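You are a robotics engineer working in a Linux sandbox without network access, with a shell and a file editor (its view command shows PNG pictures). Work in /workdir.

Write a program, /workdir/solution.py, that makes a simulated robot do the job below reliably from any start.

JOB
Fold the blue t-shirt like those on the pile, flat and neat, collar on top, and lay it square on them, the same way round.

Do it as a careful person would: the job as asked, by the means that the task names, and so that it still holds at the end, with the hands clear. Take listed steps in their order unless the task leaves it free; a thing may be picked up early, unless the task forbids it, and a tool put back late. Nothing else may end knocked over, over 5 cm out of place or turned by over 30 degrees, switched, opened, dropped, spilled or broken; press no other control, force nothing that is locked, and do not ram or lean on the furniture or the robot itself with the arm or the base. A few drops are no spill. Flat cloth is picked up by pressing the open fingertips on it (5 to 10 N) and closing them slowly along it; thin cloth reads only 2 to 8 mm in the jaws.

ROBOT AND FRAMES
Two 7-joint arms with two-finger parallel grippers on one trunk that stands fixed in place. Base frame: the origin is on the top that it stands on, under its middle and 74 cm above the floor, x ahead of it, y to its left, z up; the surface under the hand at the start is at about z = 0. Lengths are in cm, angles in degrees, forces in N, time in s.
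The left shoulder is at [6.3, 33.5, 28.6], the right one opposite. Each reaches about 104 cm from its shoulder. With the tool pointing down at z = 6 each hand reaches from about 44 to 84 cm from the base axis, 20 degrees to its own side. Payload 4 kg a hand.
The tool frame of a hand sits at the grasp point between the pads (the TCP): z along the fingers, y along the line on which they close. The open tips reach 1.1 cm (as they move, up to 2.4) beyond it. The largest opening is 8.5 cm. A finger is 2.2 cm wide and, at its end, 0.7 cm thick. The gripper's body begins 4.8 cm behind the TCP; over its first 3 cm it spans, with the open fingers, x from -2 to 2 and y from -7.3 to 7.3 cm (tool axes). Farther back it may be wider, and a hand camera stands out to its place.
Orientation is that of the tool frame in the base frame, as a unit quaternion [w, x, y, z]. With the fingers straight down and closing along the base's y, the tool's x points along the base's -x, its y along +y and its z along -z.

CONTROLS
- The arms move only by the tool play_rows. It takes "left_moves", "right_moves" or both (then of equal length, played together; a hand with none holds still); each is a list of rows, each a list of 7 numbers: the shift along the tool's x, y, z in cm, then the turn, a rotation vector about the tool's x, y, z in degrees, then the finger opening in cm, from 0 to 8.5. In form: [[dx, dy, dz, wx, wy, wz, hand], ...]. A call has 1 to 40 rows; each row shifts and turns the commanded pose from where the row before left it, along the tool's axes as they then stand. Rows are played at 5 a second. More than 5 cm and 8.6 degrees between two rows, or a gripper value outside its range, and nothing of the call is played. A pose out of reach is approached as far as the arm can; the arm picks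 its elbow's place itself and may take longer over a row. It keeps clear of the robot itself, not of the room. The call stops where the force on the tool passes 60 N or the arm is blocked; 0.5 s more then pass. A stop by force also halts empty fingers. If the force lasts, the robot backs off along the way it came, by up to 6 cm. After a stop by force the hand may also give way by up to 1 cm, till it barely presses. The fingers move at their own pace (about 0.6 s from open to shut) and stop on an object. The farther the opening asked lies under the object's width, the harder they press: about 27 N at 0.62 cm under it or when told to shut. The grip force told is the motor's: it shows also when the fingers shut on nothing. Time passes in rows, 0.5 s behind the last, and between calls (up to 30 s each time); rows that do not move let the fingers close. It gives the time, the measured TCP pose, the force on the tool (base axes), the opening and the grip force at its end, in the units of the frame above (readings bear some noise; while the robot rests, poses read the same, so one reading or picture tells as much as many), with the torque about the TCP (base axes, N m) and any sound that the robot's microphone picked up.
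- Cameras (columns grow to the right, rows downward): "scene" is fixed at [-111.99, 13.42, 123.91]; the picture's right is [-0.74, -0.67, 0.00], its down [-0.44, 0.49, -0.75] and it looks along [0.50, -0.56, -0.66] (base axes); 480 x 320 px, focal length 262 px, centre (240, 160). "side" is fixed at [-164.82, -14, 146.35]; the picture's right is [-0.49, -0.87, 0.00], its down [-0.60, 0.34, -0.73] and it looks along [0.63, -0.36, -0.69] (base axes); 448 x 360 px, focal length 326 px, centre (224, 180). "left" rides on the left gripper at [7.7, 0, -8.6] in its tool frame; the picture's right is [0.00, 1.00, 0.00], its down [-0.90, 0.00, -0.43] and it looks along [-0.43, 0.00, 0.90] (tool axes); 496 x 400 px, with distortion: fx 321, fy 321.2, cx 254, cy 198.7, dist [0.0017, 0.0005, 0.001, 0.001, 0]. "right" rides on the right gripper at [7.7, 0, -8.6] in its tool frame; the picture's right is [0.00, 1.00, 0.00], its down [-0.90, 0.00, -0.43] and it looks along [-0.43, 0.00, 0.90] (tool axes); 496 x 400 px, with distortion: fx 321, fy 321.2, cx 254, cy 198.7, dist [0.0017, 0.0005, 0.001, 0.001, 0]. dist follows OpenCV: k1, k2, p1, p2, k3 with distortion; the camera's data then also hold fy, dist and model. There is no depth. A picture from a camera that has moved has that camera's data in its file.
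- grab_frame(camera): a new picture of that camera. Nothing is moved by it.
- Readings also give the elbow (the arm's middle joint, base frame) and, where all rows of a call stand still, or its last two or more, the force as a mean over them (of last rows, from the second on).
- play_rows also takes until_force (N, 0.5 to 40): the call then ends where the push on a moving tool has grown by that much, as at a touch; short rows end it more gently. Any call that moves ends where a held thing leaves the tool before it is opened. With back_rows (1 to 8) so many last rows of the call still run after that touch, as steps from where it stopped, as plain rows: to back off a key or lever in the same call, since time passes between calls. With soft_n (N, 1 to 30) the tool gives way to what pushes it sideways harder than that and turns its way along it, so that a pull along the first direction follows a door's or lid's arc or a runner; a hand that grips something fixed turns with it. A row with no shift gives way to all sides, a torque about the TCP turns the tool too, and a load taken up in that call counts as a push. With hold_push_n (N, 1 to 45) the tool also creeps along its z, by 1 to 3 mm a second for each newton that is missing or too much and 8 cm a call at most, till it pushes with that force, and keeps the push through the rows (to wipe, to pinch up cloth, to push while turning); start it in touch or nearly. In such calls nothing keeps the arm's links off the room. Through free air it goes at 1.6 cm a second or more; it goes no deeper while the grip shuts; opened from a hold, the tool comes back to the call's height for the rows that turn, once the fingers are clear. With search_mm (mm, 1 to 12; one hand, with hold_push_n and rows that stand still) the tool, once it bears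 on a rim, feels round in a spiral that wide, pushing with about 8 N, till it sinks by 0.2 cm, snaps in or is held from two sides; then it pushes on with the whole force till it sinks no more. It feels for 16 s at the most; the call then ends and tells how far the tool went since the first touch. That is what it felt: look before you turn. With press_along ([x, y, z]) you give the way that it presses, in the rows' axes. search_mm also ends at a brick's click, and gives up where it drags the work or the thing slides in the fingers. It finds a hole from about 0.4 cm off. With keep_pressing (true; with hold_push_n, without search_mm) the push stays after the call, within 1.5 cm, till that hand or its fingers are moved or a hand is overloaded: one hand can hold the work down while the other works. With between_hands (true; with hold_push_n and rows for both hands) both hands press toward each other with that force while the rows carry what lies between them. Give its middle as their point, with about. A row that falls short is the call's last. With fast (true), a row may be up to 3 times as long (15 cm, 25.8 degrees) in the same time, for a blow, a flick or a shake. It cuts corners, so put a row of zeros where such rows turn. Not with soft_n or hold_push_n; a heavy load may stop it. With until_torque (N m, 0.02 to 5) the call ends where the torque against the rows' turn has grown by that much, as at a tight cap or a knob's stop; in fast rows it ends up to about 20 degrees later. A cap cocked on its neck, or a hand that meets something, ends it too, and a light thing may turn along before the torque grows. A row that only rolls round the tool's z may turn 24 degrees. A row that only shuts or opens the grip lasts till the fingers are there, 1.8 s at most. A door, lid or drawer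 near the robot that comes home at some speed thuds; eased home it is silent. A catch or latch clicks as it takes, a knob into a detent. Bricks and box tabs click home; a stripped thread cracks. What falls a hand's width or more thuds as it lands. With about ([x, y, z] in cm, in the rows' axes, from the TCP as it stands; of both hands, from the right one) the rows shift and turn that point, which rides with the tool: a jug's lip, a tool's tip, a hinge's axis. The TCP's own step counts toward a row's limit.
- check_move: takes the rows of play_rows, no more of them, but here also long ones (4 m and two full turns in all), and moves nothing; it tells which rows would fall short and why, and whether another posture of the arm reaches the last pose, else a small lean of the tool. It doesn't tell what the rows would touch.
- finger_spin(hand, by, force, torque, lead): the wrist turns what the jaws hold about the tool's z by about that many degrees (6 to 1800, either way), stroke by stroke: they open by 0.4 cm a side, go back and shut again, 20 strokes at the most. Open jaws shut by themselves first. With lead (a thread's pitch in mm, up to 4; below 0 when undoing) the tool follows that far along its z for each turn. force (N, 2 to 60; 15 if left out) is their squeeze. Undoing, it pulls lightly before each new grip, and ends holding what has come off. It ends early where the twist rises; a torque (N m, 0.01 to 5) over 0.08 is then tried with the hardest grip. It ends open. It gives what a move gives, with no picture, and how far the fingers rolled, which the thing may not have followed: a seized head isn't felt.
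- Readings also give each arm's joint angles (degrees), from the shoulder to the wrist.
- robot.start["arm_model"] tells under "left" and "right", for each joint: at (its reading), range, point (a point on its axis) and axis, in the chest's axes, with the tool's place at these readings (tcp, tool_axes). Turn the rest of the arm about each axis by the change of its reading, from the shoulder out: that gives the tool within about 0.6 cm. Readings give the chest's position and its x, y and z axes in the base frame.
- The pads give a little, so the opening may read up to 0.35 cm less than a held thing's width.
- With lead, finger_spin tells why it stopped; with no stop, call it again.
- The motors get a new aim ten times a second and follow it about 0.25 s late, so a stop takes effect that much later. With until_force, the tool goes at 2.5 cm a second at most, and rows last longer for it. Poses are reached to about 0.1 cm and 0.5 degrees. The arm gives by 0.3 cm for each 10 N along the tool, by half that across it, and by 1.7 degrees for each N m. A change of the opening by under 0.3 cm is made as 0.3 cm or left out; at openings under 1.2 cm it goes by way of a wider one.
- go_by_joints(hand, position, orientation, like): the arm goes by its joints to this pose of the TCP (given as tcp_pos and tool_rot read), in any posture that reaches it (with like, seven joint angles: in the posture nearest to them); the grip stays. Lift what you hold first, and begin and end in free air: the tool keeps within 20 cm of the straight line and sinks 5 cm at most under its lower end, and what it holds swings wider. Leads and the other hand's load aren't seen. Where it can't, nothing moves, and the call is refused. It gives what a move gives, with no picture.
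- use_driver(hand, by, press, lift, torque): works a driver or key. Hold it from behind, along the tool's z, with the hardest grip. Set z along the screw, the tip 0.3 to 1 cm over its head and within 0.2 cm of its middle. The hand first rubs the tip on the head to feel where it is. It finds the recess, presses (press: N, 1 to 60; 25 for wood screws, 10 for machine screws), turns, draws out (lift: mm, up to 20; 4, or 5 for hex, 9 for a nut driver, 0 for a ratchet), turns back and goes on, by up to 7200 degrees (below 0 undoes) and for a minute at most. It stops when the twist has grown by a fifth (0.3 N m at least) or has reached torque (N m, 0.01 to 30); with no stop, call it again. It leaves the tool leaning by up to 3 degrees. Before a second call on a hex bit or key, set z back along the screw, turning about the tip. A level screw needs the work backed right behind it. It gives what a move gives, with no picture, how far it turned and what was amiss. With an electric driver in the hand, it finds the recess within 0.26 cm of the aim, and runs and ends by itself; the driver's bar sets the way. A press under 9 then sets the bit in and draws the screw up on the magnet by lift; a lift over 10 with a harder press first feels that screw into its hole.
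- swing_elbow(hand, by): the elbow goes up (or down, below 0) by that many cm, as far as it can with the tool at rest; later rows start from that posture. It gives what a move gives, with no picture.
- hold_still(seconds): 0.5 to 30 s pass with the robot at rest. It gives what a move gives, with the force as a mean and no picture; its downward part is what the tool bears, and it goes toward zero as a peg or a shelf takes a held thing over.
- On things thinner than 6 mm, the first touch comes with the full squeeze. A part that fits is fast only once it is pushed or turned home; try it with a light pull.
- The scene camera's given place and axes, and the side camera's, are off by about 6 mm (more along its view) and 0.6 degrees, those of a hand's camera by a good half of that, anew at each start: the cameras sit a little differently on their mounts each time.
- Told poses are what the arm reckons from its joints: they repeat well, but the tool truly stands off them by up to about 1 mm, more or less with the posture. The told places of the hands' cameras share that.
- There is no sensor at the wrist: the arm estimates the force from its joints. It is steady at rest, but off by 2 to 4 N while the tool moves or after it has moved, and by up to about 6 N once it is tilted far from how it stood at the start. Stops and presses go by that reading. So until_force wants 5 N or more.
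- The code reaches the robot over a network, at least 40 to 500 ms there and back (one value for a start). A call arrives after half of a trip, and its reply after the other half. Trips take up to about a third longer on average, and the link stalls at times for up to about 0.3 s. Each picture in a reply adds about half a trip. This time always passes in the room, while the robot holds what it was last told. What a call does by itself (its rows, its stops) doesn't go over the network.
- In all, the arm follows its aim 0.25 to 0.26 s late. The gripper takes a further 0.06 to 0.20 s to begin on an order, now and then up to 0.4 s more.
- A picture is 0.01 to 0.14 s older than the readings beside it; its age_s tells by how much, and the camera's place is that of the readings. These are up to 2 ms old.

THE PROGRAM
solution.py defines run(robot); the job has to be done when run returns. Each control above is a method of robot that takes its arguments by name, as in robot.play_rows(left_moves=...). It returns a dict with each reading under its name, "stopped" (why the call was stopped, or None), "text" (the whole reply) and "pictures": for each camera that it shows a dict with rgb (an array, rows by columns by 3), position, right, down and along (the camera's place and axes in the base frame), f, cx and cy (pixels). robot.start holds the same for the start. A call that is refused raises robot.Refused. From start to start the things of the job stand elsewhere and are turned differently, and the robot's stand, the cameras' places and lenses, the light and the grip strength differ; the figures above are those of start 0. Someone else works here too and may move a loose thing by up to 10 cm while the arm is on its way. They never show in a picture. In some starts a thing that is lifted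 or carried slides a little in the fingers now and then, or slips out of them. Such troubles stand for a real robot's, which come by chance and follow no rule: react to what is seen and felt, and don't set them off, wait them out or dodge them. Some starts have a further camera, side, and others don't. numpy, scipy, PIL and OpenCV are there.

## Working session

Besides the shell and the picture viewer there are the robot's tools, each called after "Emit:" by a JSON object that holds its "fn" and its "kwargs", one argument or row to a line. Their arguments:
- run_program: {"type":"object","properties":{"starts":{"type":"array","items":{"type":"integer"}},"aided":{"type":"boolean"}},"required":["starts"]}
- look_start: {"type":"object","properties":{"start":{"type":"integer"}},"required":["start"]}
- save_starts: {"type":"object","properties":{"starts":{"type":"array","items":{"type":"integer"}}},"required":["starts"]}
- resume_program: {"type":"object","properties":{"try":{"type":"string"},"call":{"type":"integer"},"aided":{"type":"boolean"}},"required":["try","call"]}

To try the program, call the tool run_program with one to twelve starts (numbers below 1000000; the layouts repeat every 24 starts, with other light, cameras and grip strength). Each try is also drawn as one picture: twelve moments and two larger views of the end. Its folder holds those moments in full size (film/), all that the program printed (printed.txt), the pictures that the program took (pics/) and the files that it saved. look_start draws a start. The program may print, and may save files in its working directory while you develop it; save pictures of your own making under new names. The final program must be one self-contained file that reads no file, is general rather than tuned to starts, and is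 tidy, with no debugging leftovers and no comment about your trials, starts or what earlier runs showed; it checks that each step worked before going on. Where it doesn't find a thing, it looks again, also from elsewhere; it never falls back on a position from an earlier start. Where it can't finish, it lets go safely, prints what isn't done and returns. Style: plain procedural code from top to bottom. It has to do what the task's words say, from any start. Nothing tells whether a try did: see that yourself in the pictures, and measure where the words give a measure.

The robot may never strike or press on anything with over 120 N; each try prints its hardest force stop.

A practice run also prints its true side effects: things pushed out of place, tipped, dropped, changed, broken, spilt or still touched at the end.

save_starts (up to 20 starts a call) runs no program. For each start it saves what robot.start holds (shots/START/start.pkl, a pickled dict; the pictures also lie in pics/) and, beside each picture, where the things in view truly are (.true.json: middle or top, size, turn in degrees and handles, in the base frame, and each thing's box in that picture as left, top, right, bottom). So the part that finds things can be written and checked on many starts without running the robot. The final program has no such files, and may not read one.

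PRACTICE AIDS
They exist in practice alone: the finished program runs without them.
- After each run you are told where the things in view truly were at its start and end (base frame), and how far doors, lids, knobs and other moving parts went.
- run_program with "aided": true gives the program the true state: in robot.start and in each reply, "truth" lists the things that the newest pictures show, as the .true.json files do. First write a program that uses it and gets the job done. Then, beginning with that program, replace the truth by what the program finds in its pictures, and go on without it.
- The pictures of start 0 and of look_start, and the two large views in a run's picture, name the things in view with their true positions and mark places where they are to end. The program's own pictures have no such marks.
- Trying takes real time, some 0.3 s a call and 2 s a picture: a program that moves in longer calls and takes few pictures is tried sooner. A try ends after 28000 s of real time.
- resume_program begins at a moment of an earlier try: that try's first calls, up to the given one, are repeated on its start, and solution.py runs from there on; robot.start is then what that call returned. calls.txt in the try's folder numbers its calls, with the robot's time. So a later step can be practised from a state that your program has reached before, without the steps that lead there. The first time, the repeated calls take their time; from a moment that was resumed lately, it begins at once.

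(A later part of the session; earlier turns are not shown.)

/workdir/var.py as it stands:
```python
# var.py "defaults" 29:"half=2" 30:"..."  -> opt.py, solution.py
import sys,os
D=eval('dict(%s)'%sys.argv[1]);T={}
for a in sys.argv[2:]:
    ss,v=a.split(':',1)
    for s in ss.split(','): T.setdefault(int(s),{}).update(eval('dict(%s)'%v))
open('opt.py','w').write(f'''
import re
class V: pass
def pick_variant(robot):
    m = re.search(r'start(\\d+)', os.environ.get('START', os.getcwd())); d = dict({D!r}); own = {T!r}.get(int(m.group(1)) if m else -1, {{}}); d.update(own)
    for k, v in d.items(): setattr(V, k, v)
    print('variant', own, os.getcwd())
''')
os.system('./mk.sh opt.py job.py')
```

View /workdir/v/a.png

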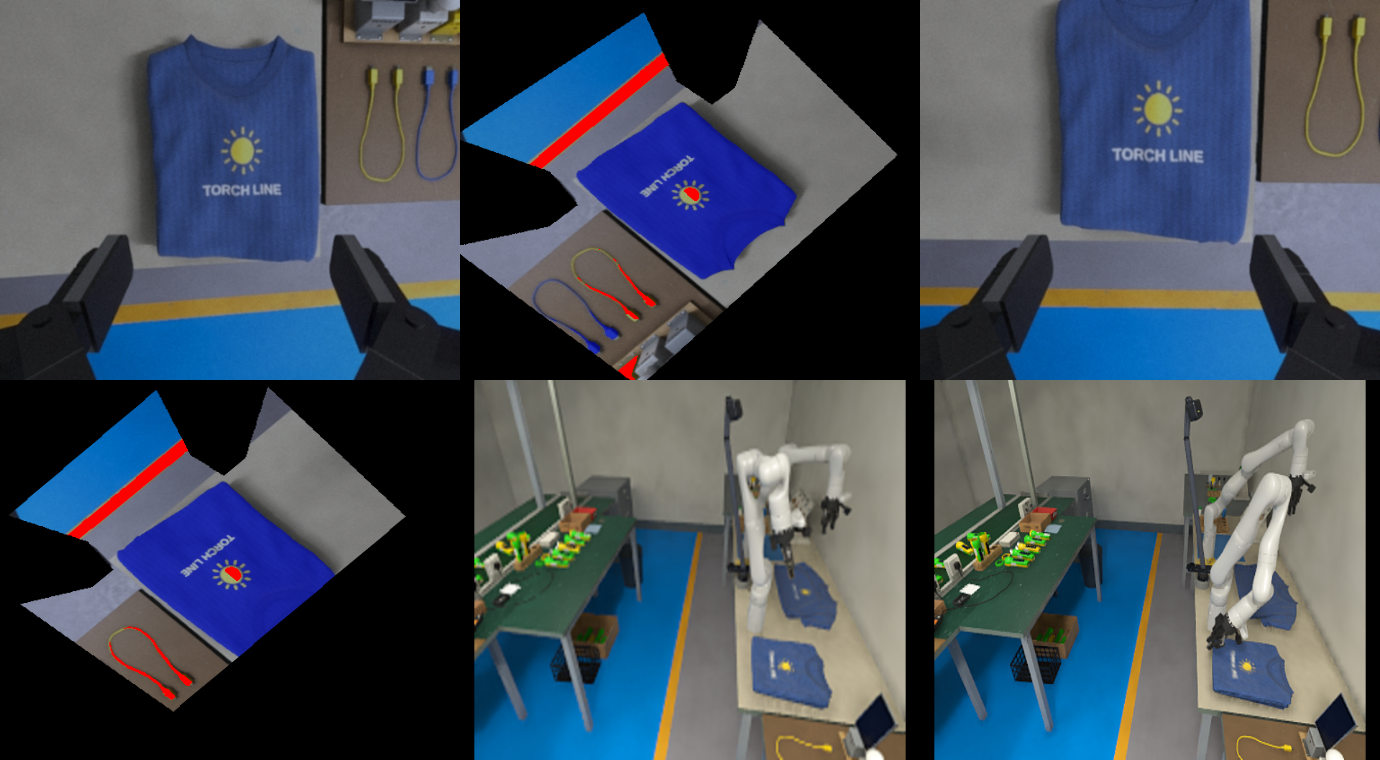

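```bash
cd /workdir && wc -l core.py motion.py dbg.py job.py && cat go.sh && cat core.py
```

```text
  294 core.py
  505 motion.py
   96 dbg.py
  516 job.py
 1411 total
D="span=21.3,hang=72,turn=50,low=3.5,gap=5,over=1.4,reach=103.3,slide=0.2,inset=2.8,wider=0.6,back=5,lift=32.5,draw=-0.5,row=10,line=14,jaw=6,land=1,loop=0.7,pull=0.5,lean=25,clear=14,early=4,drop=1.3,mid=0.6,down=-1.2,stereo=1,sag=1,skew=2.5,skew2=5.2,press=0.7,drag=10"
python3 var.py "$D" "$@"
"""Fold the crumpled blue t-shirt and lay it on the pile of folded ones."""
import cv2
import numpy as np
from scipy.spatial.distance import cdist
from scipy.spatial.transform import Rotation

HANDS = ("left", "right")
SHOULDER = {"left": np.array([6.0, 33.0, 28.6]), "right": np.array([6.0, -33.0, 28.6])}
UPPER_ARM, FOREARM, HAND_LENGTH = 42.1, 31.4, 31.0
CAMERA_IN_TOOL = np.array([7.7, 0.0, -8.6])
SIGHT_IN_TOOL = np.array([-0.31, 0.0, 0.95])    # the middle of what the fingers leave of the picture
TIP = 2.35          # shut fingertips beyond the TCP
UP = np.array([0.0, 0.0, 1.0])
COLUMN = np.outer([-24, -16, -8, 0], UP)        # an arm's foot, from its shoulder
GIRTH = np.array([7, 8, 9, 10, 11, 12, 11, 10, 9, 8, 7, 7, 7, 7, 7, 5, 4.5])    # room around an arm's points
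WALL_ROOM = np.array([9] * 14 + [8, 0, 6])
MAST_ROOM = np.array([12.5] * 9 + [11, 9.5, 9, 9, 9, 9.5, 6.5, 7.5])
POST_ROOM = np.array([14, 14.5, 14.5, 11, 11.5])    # of the hand's points from the arms' feet
CHANGE = np.array([0.12, 0.12, 0.12, 0.06, 0.06, 0.04])     # weights of a change of pose
SAFE_HEIGHT = 20.0
LEVEL = np.zeros(2)
TABLE_DEPTH = 68.0
COLLAR_TO_SUN = 18.0
HALF_BODY = 23.3
PILE_PLAY = 2.2     # the pile is not pushed for less
FLAT_PATS = ((-8.5, 32), (-11.5, 32), (-11.5, 22), (-7, 27), (-7, 19), (-11.5, 11), (-8, 7.5), (-3, 13), (4, 13),
             (8, 7.5), (11.5, 11), (7, 20), (11.5, 22), (11.5, 33))
CORNER_PATS = ((-11.8, 34.3), (-11.8, 29), (-9, 34.3), (-12, 32.5), (-10.5, 30), (-11, 33.5))
PX = 5.0            # pixels per cm in top views

state = {}


class Trouble(Exception):
    """A step did not work."""


class FellShort(Trouble):
    """An arm did not get where it was sent."""


class Slipped(Trouble):
    """A hand does not hold the cloth."""


def unit(v):
    v = np.asarray(v, float)
    return v / max(np.linalg.norm(v), 1e-9)


def units(rows):
    return rows / np.maximum(np.linalg.norm(rows, axis=-1, keepdims=True), 1e-9)


def heading(v):
    return np.degrees(np.arctan2(v[1], v[0]))


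def direction(degrees):
    return np.array([np.cos(np.radians(degrees)), np.sin(np.radians(degrees))])


def left_of(v):
    return np.array([-v[1], v[0]])


def wrap(degrees):
    return (degrees + 180.0) % 360.0 - 180.0


def from_wall(xy):
    return state["wall"][1] - np.asarray(xy)[..., :2] @ state["wall"][0]


def along_wall(xy):
    return np.asarray(xy)[..., :2] @ left_of(state["wall"][0])


def spot(along, out, *height):
    """The point so far to the left of the robot, along the wall, and so far out from the wall."""
    normal, distance = state["wall"]
    return np.r_[along * left_of(normal) + (distance - out) * normal, height]


# A shirt's frame is its origin and the direction from its collar down; x runs across it, to the left.

def place(frame, x, y, *height):
    return np.r_[frame[0] - x * left_of(frame[1]) + y * frame[1], height]


def local(frame, xy):
    return (np.asarray(xy)[..., :2] - frame[0]) @ np.c_[-left_of(frame[1]), frame[1]]


# ---------------------------------------------------------------- seeing

def project(cam, points):
    d = np.asarray(points, float) - np.asarray(cam["position"])
    depth = d @ np.asarray(cam["along"])
    safe = np.maximum(depth, 1e-3)
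    x, y = d @ np.asarray(cam["right"]) / safe, d @ np.asarray(cam["down"]) / safe
    if cam.get("dist") is not None:
        k1, k2, p1, p2, k3 = cam["dist"]
        r = np.minimum(x * x + y * y, 2.0)
        g = 1 + k1 * r + k2 * r * r + k3 * r ** 3
        x, y = (x * g + 2 * p1 * x * y + p2 * (r + 2 * x * x),
                y * g + p1 * (r + 2 * y * y) + 2 * p2 * x * y)
    uv = np.stack([cam["cx"] + cam["f"] * x, cam["cy"] + cam.get("fy", cam["f"]) * y], -1)
    uv[depth < 1] = -1000
    return uv


def to_plane(cam, u, v, z):
    rays = (np.outer((u - cam["cx"]) / cam["f"], cam["right"])
            + np.outer((v - cam["cy"]) / cam.get("fy", cam["f"]), cam["down"]) + cam["along"])
    reach = (z - cam["position"][2]) / np.minimum(rays[:, 2:], -1e-3)
    return (np.asarray(cam["position"]) + rays * reach)[:, :2]


def table_colour(rgb):
    pixels = rgb.reshape(-1, 3).astype(float)
    plain = (np.ptp(pixels, axis=1) < 0.35 * pixels[:, 0]) & (pixels[:, 0] > pixels[:, 2]) & (pixels[:, 0] > 70)
    return np.median(pixels[plain], 0) if plain.sum() > 500 else np.array([155.0, 148.0, 130.0])


def colours(rgb):
    """Masks of the shirts' blue and of the yellow print, in a picture whose table is grey."""
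    r, g, b = cv2.split(cv2.GaussianBlur(rgb.astype(np.float32), (0, 0), 0.8))
    blue = b - r > 0.2 * (b + r) + 3
    greener = cv2.GaussianBlur(blue * (g - r - 0.38 * (b - r)), (0, 0), 3) > 0.5
    return blue & ~greener, (r - b > 0.25 * (r + b)) & (g > 0.7 * r) & (r > 80)


def top_view(cams, middle, half, z):
    """The plane at height z as seen from above; rows run along the base's x, columns along its y."""
    steps = (np.arange(int(2 * half * PX)) + 0.5) / PX - half
    x, y = np.meshgrid(middle[0] + steps, middle[1] + steps, indexing="ij")
    points = np.stack([x, y, np.full_like(x, z)], -1)
    rgb, best = np.zeros(x.shape + (3,), np.uint8), np.zeros(x.shape)
    for cam in cams:
        uv = project(cam, points).astype(np.float32)
        free = cv2.remap(cam["free"], uv[..., 0], uv[..., 1], cv2.INTER_NEAREST)
        steep = free * (cam["position"][2] - z) / np.linalg.norm(points - cam["position"], axis=-1)
        take = steep > best
        rgb[take] = cv2.remap(cam["rgb"], uv[..., 0], uv[..., 1], cv2.INTER_LINEAR)[take]
        best = np.maximum(best, steep)
    blue, yellow = colours(rgb)
    seen = best > 0
    return {"rgb": rgb, "seen": seen, "blue": blue & seen, "yellow": yellow & seen,
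            "xy": points[..., :2], "origin": points[0, 0, :2]}


def at(view, layer, xy):
    index = np.rint((np.asarray(xy) - view["origin"]) * PX).astype(int)
    index = np.clip(index, 0, layer.shape[0] - 1)
    return layer[index[..., 0], index[..., 1]]


def disc(radius):
    size = 2 * int(round(radius * PX)) + 1
    return cv2.getStructuringElement(cv2.MORPH_ELLIPSE, (size, size))


def blobs(mask, least_area):
    """Filled connected pieces of a mask, the largest first."""
    contours, _ = cv2.findContours(mask.astype(np.uint8), cv2.RETR_EXTERNAL, cv2.CHAIN_APPROX_NONE)
    found = []
    for contour in sorted(contours, key=cv2.contourArea, reverse=True):
        if cv2.contourArea(contour) >= least_area * PX * PX:
            found.append(cv2.drawContours(np.zeros(mask.shape, np.uint8), [contour], -1, 1, -1) > 0)
    return found


def outline(view, mask, spacing=0.25):
    """A blob's rim as evenly spaced points, counter-clockwise, and which of them are truly its rim."""
    contours, _ = cv2.findContours(mask.astype(np.uint8), cv2.RETR_EXTERNAL, cv2.CHAIN_APPROX_NONE)
    rim = max(contours, key=cv2.contourArea)[:, 0, ::-1] / PX + view["origin"]
    rim = (np.roll(rim, 1, 0) + rim + np.roll(rim, -1, 0)) / 3
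    if np.sum(rim[:, 0] * np.roll(rim[:, 1], -1) - rim[:, 1] * np.roll(rim[:, 0], -1)) < 0:
        rim = rim[::-1]
    closed = np.vstack([rim, rim[:1]])
    length = np.r_[0, np.cumsum(np.linalg.norm(np.diff(closed, axis=0), axis=1))]
    marks = np.arange(0, length[-1], spacing)
    rim = np.c_[np.interp(marks, length, closed[:, 0]), np.interp(marks, length, closed[:, 1])]
    inner = cv2.erode(view["seen"].astype(np.uint8), disc(0.6), borderValue=0)
    return rim, at(view, inner, rim) > 0


def fit_line(points):
    middle = points.mean(0)
    _, spread, axes = np.linalg.svd(points - middle, full_matrices=False)
    along = axes[0] * np.sign(axes[0] @ (points[-1] - points[0]) + 1e-9)
    return middle, along, spread[1] / np.sqrt(len(points))


def square_corners(rim, real, arm=7.0, slack=16.0, rough=0.16):
    """Convex corners of about a right angle with two straight edges."""
    n, k = len(rim), int(arm / 0.25)
    back, ahead = np.roll(rim, k, 0) - rim, np.roll(rim, -k, 0) - rim
    angle = np.degrees(np.arctan2(ahead[:, 0] * back[:, 1] - ahead[:, 1] * back[:, 0],
                                  (ahead * back).sum(1))) % 360
    found = []
    for i in np.nonzero(angle < 125)[0]:
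        near = np.arange(i - k, i + k + 1) % n
        if angle[i] > angle[near[k // 2:-(k // 2)]].min() or not real[near].all():
            continue
        p, a, rough_a = fit_line(rim[near[k - 3::-1]])
        q, b, rough_b = fit_line(rim[near[k + 3:]])
        spread = np.degrees(np.arccos(np.clip(a @ b, -1, 1)))
        if abs(spread - 90) < slack and max(rough_a, rough_b) < rough:
            tip = p + a * np.linalg.solve(np.c_[a, -b], q - p)[0]
            found.append({"tip": tip, "back": a, "ahead": b, "index": i,
                          "flaw": abs(spread - 90) / slack + (rough_a + rough_b) / rough})
    return found


def find_wall(cams):
    """The wall's foot: a thin dark line with plain, light surfaces on both sides."""
    points, weights = [], []
    for cam in cams:
        rgb = cv2.GaussianBlur(cam["rgb"].astype(np.float32), (0, 0), 1.2)
        grey = rgb.mean(2)
        closed = cv2.morphologyEx(grey, cv2.MORPH_CLOSE, np.ones((15, 15), np.uint8))
        plain = ((rgb.max(2) - rgb.min(2) < 0.26 * rgb.max(2)) & (closed > 0.6 * np.median(grey))
                 & (rgb[..., 2] < 1.28 * rgb[..., 0]))
        plain = cv2.erode(plain.astype(np.uint8) & cam["free"], np.ones((21, 21), np.uint8))
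        depth = 1 - grey / np.maximum(closed, 1)
        v, u = np.nonzero((depth > 0.06) & (plain > 0))
        points.append(to_plane(cam, u, v, 0.0))
        weights.append(np.minimum(depth[v, u], 0.25))
    points, weights = np.vstack(points), np.concatenate(weights)
    best = (0.0, 0.0, 0.0)
    for angle in np.arange(-90, 90, 0.5):
        votes, edges = np.histogram(points @ direction(angle), np.arange(20, 110, 0.25), weights=weights)
        votes = np.convolve(votes, np.ones(3), "same")
        if votes.max() > best[0]:
            best = (votes.max(), angle, edges[votes.argmax()] + 0.125)
    return (direction(best[1]), best[2]) if best[0] > 25 else None


def find_prints(view):
    """Frames of the prints in view, with the cloth around each: a sun, with lettering below it."""
    found = []
    for cloth in blobs(view["blue"], 300):
        inner = cv2.erode(cloth.astype(np.uint8), disc(1.0)) > 0
        discs = cv2.morphologyEx((view["yellow"] & inner).astype(np.uint8), cv2.MORPH_OPEN, disc(0.8))
        for sun in blobs(discs, 6):
            centre = view["xy"][sun].mean(0)
            away = np.linalg.norm(view["xy"] - centre, axis=-1)
            ring = inner & view["seen"] & (away > 5.4) & (away < 12.5)
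            red = view["rgb"][..., 0]
            letters = view["xy"][ring & ~view["yellow"] & (red > 1.5 * np.median(red[ring]))]
            if len(letters) > 6 * PX * PX:
                middle, along, _ = fit_line(letters)
                down = left_of(along) * np.sign(left_of(along) @ (middle - centre))
                found.append(((centre, down), cloth))
    return found


def edge_line(along, across):
    """Offset and slope of a straight edge, from points of which a few may stray."""
    if len(along) < 24:
        return None
    half = len(along) // 2
    order = np.argsort(along)
    a, b = order[:half], order[-half:]
    slope = np.median((across[b] - across[a]) / np.maximum(along[b] - along[a], 1e-3))
    return np.median(across - slope * along), slope


def collar_height(x, y):
    """Where the collar's two tips lie along a shirt, from rim points in its print's frame."""
    tips = [y[(side * x > 3) & (side * x < 11) & (y < -10) & (y > -25)] for side in (-1, 1)]
    return None if min(map(len, tips)) < 12 else np.mean([tip.min() for tip in tips])


def folded_shape(view, frame, cloth):
    """Frame at the collar, width and length of a folded shirt that is seen whole."""
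    rim, real = outline(view, cloth)
    for _ in range(2):
        x, y = local(frame, rim[real]).T
        near = (np.abs(x) < 10) & (y > 9) & (y < 25)
        end = edge_line(x[near], y[near])
        if end is None:
            return None
        frame = (frame[0], direction(heading(frame[1]) + np.degrees(np.arctan(end[1]))))
    x, y = local(frame, rim[real]).T
    sides = [x[(side * x > 8) & (side * x < 19) & (y > -10) & (y < end[0] - 3)] for side in (-1, 1)]
    collar = collar_height(x, y)
    if collar is None or min(map(len, sides)) < 40:
        return None
    right, left = map(np.median, sides)
    return {"frame": (place(frame, (left + right) / 2, collar), frame[1]), "sun": frame[0],
            "width": left - right, "length": end[0] - collar}
```

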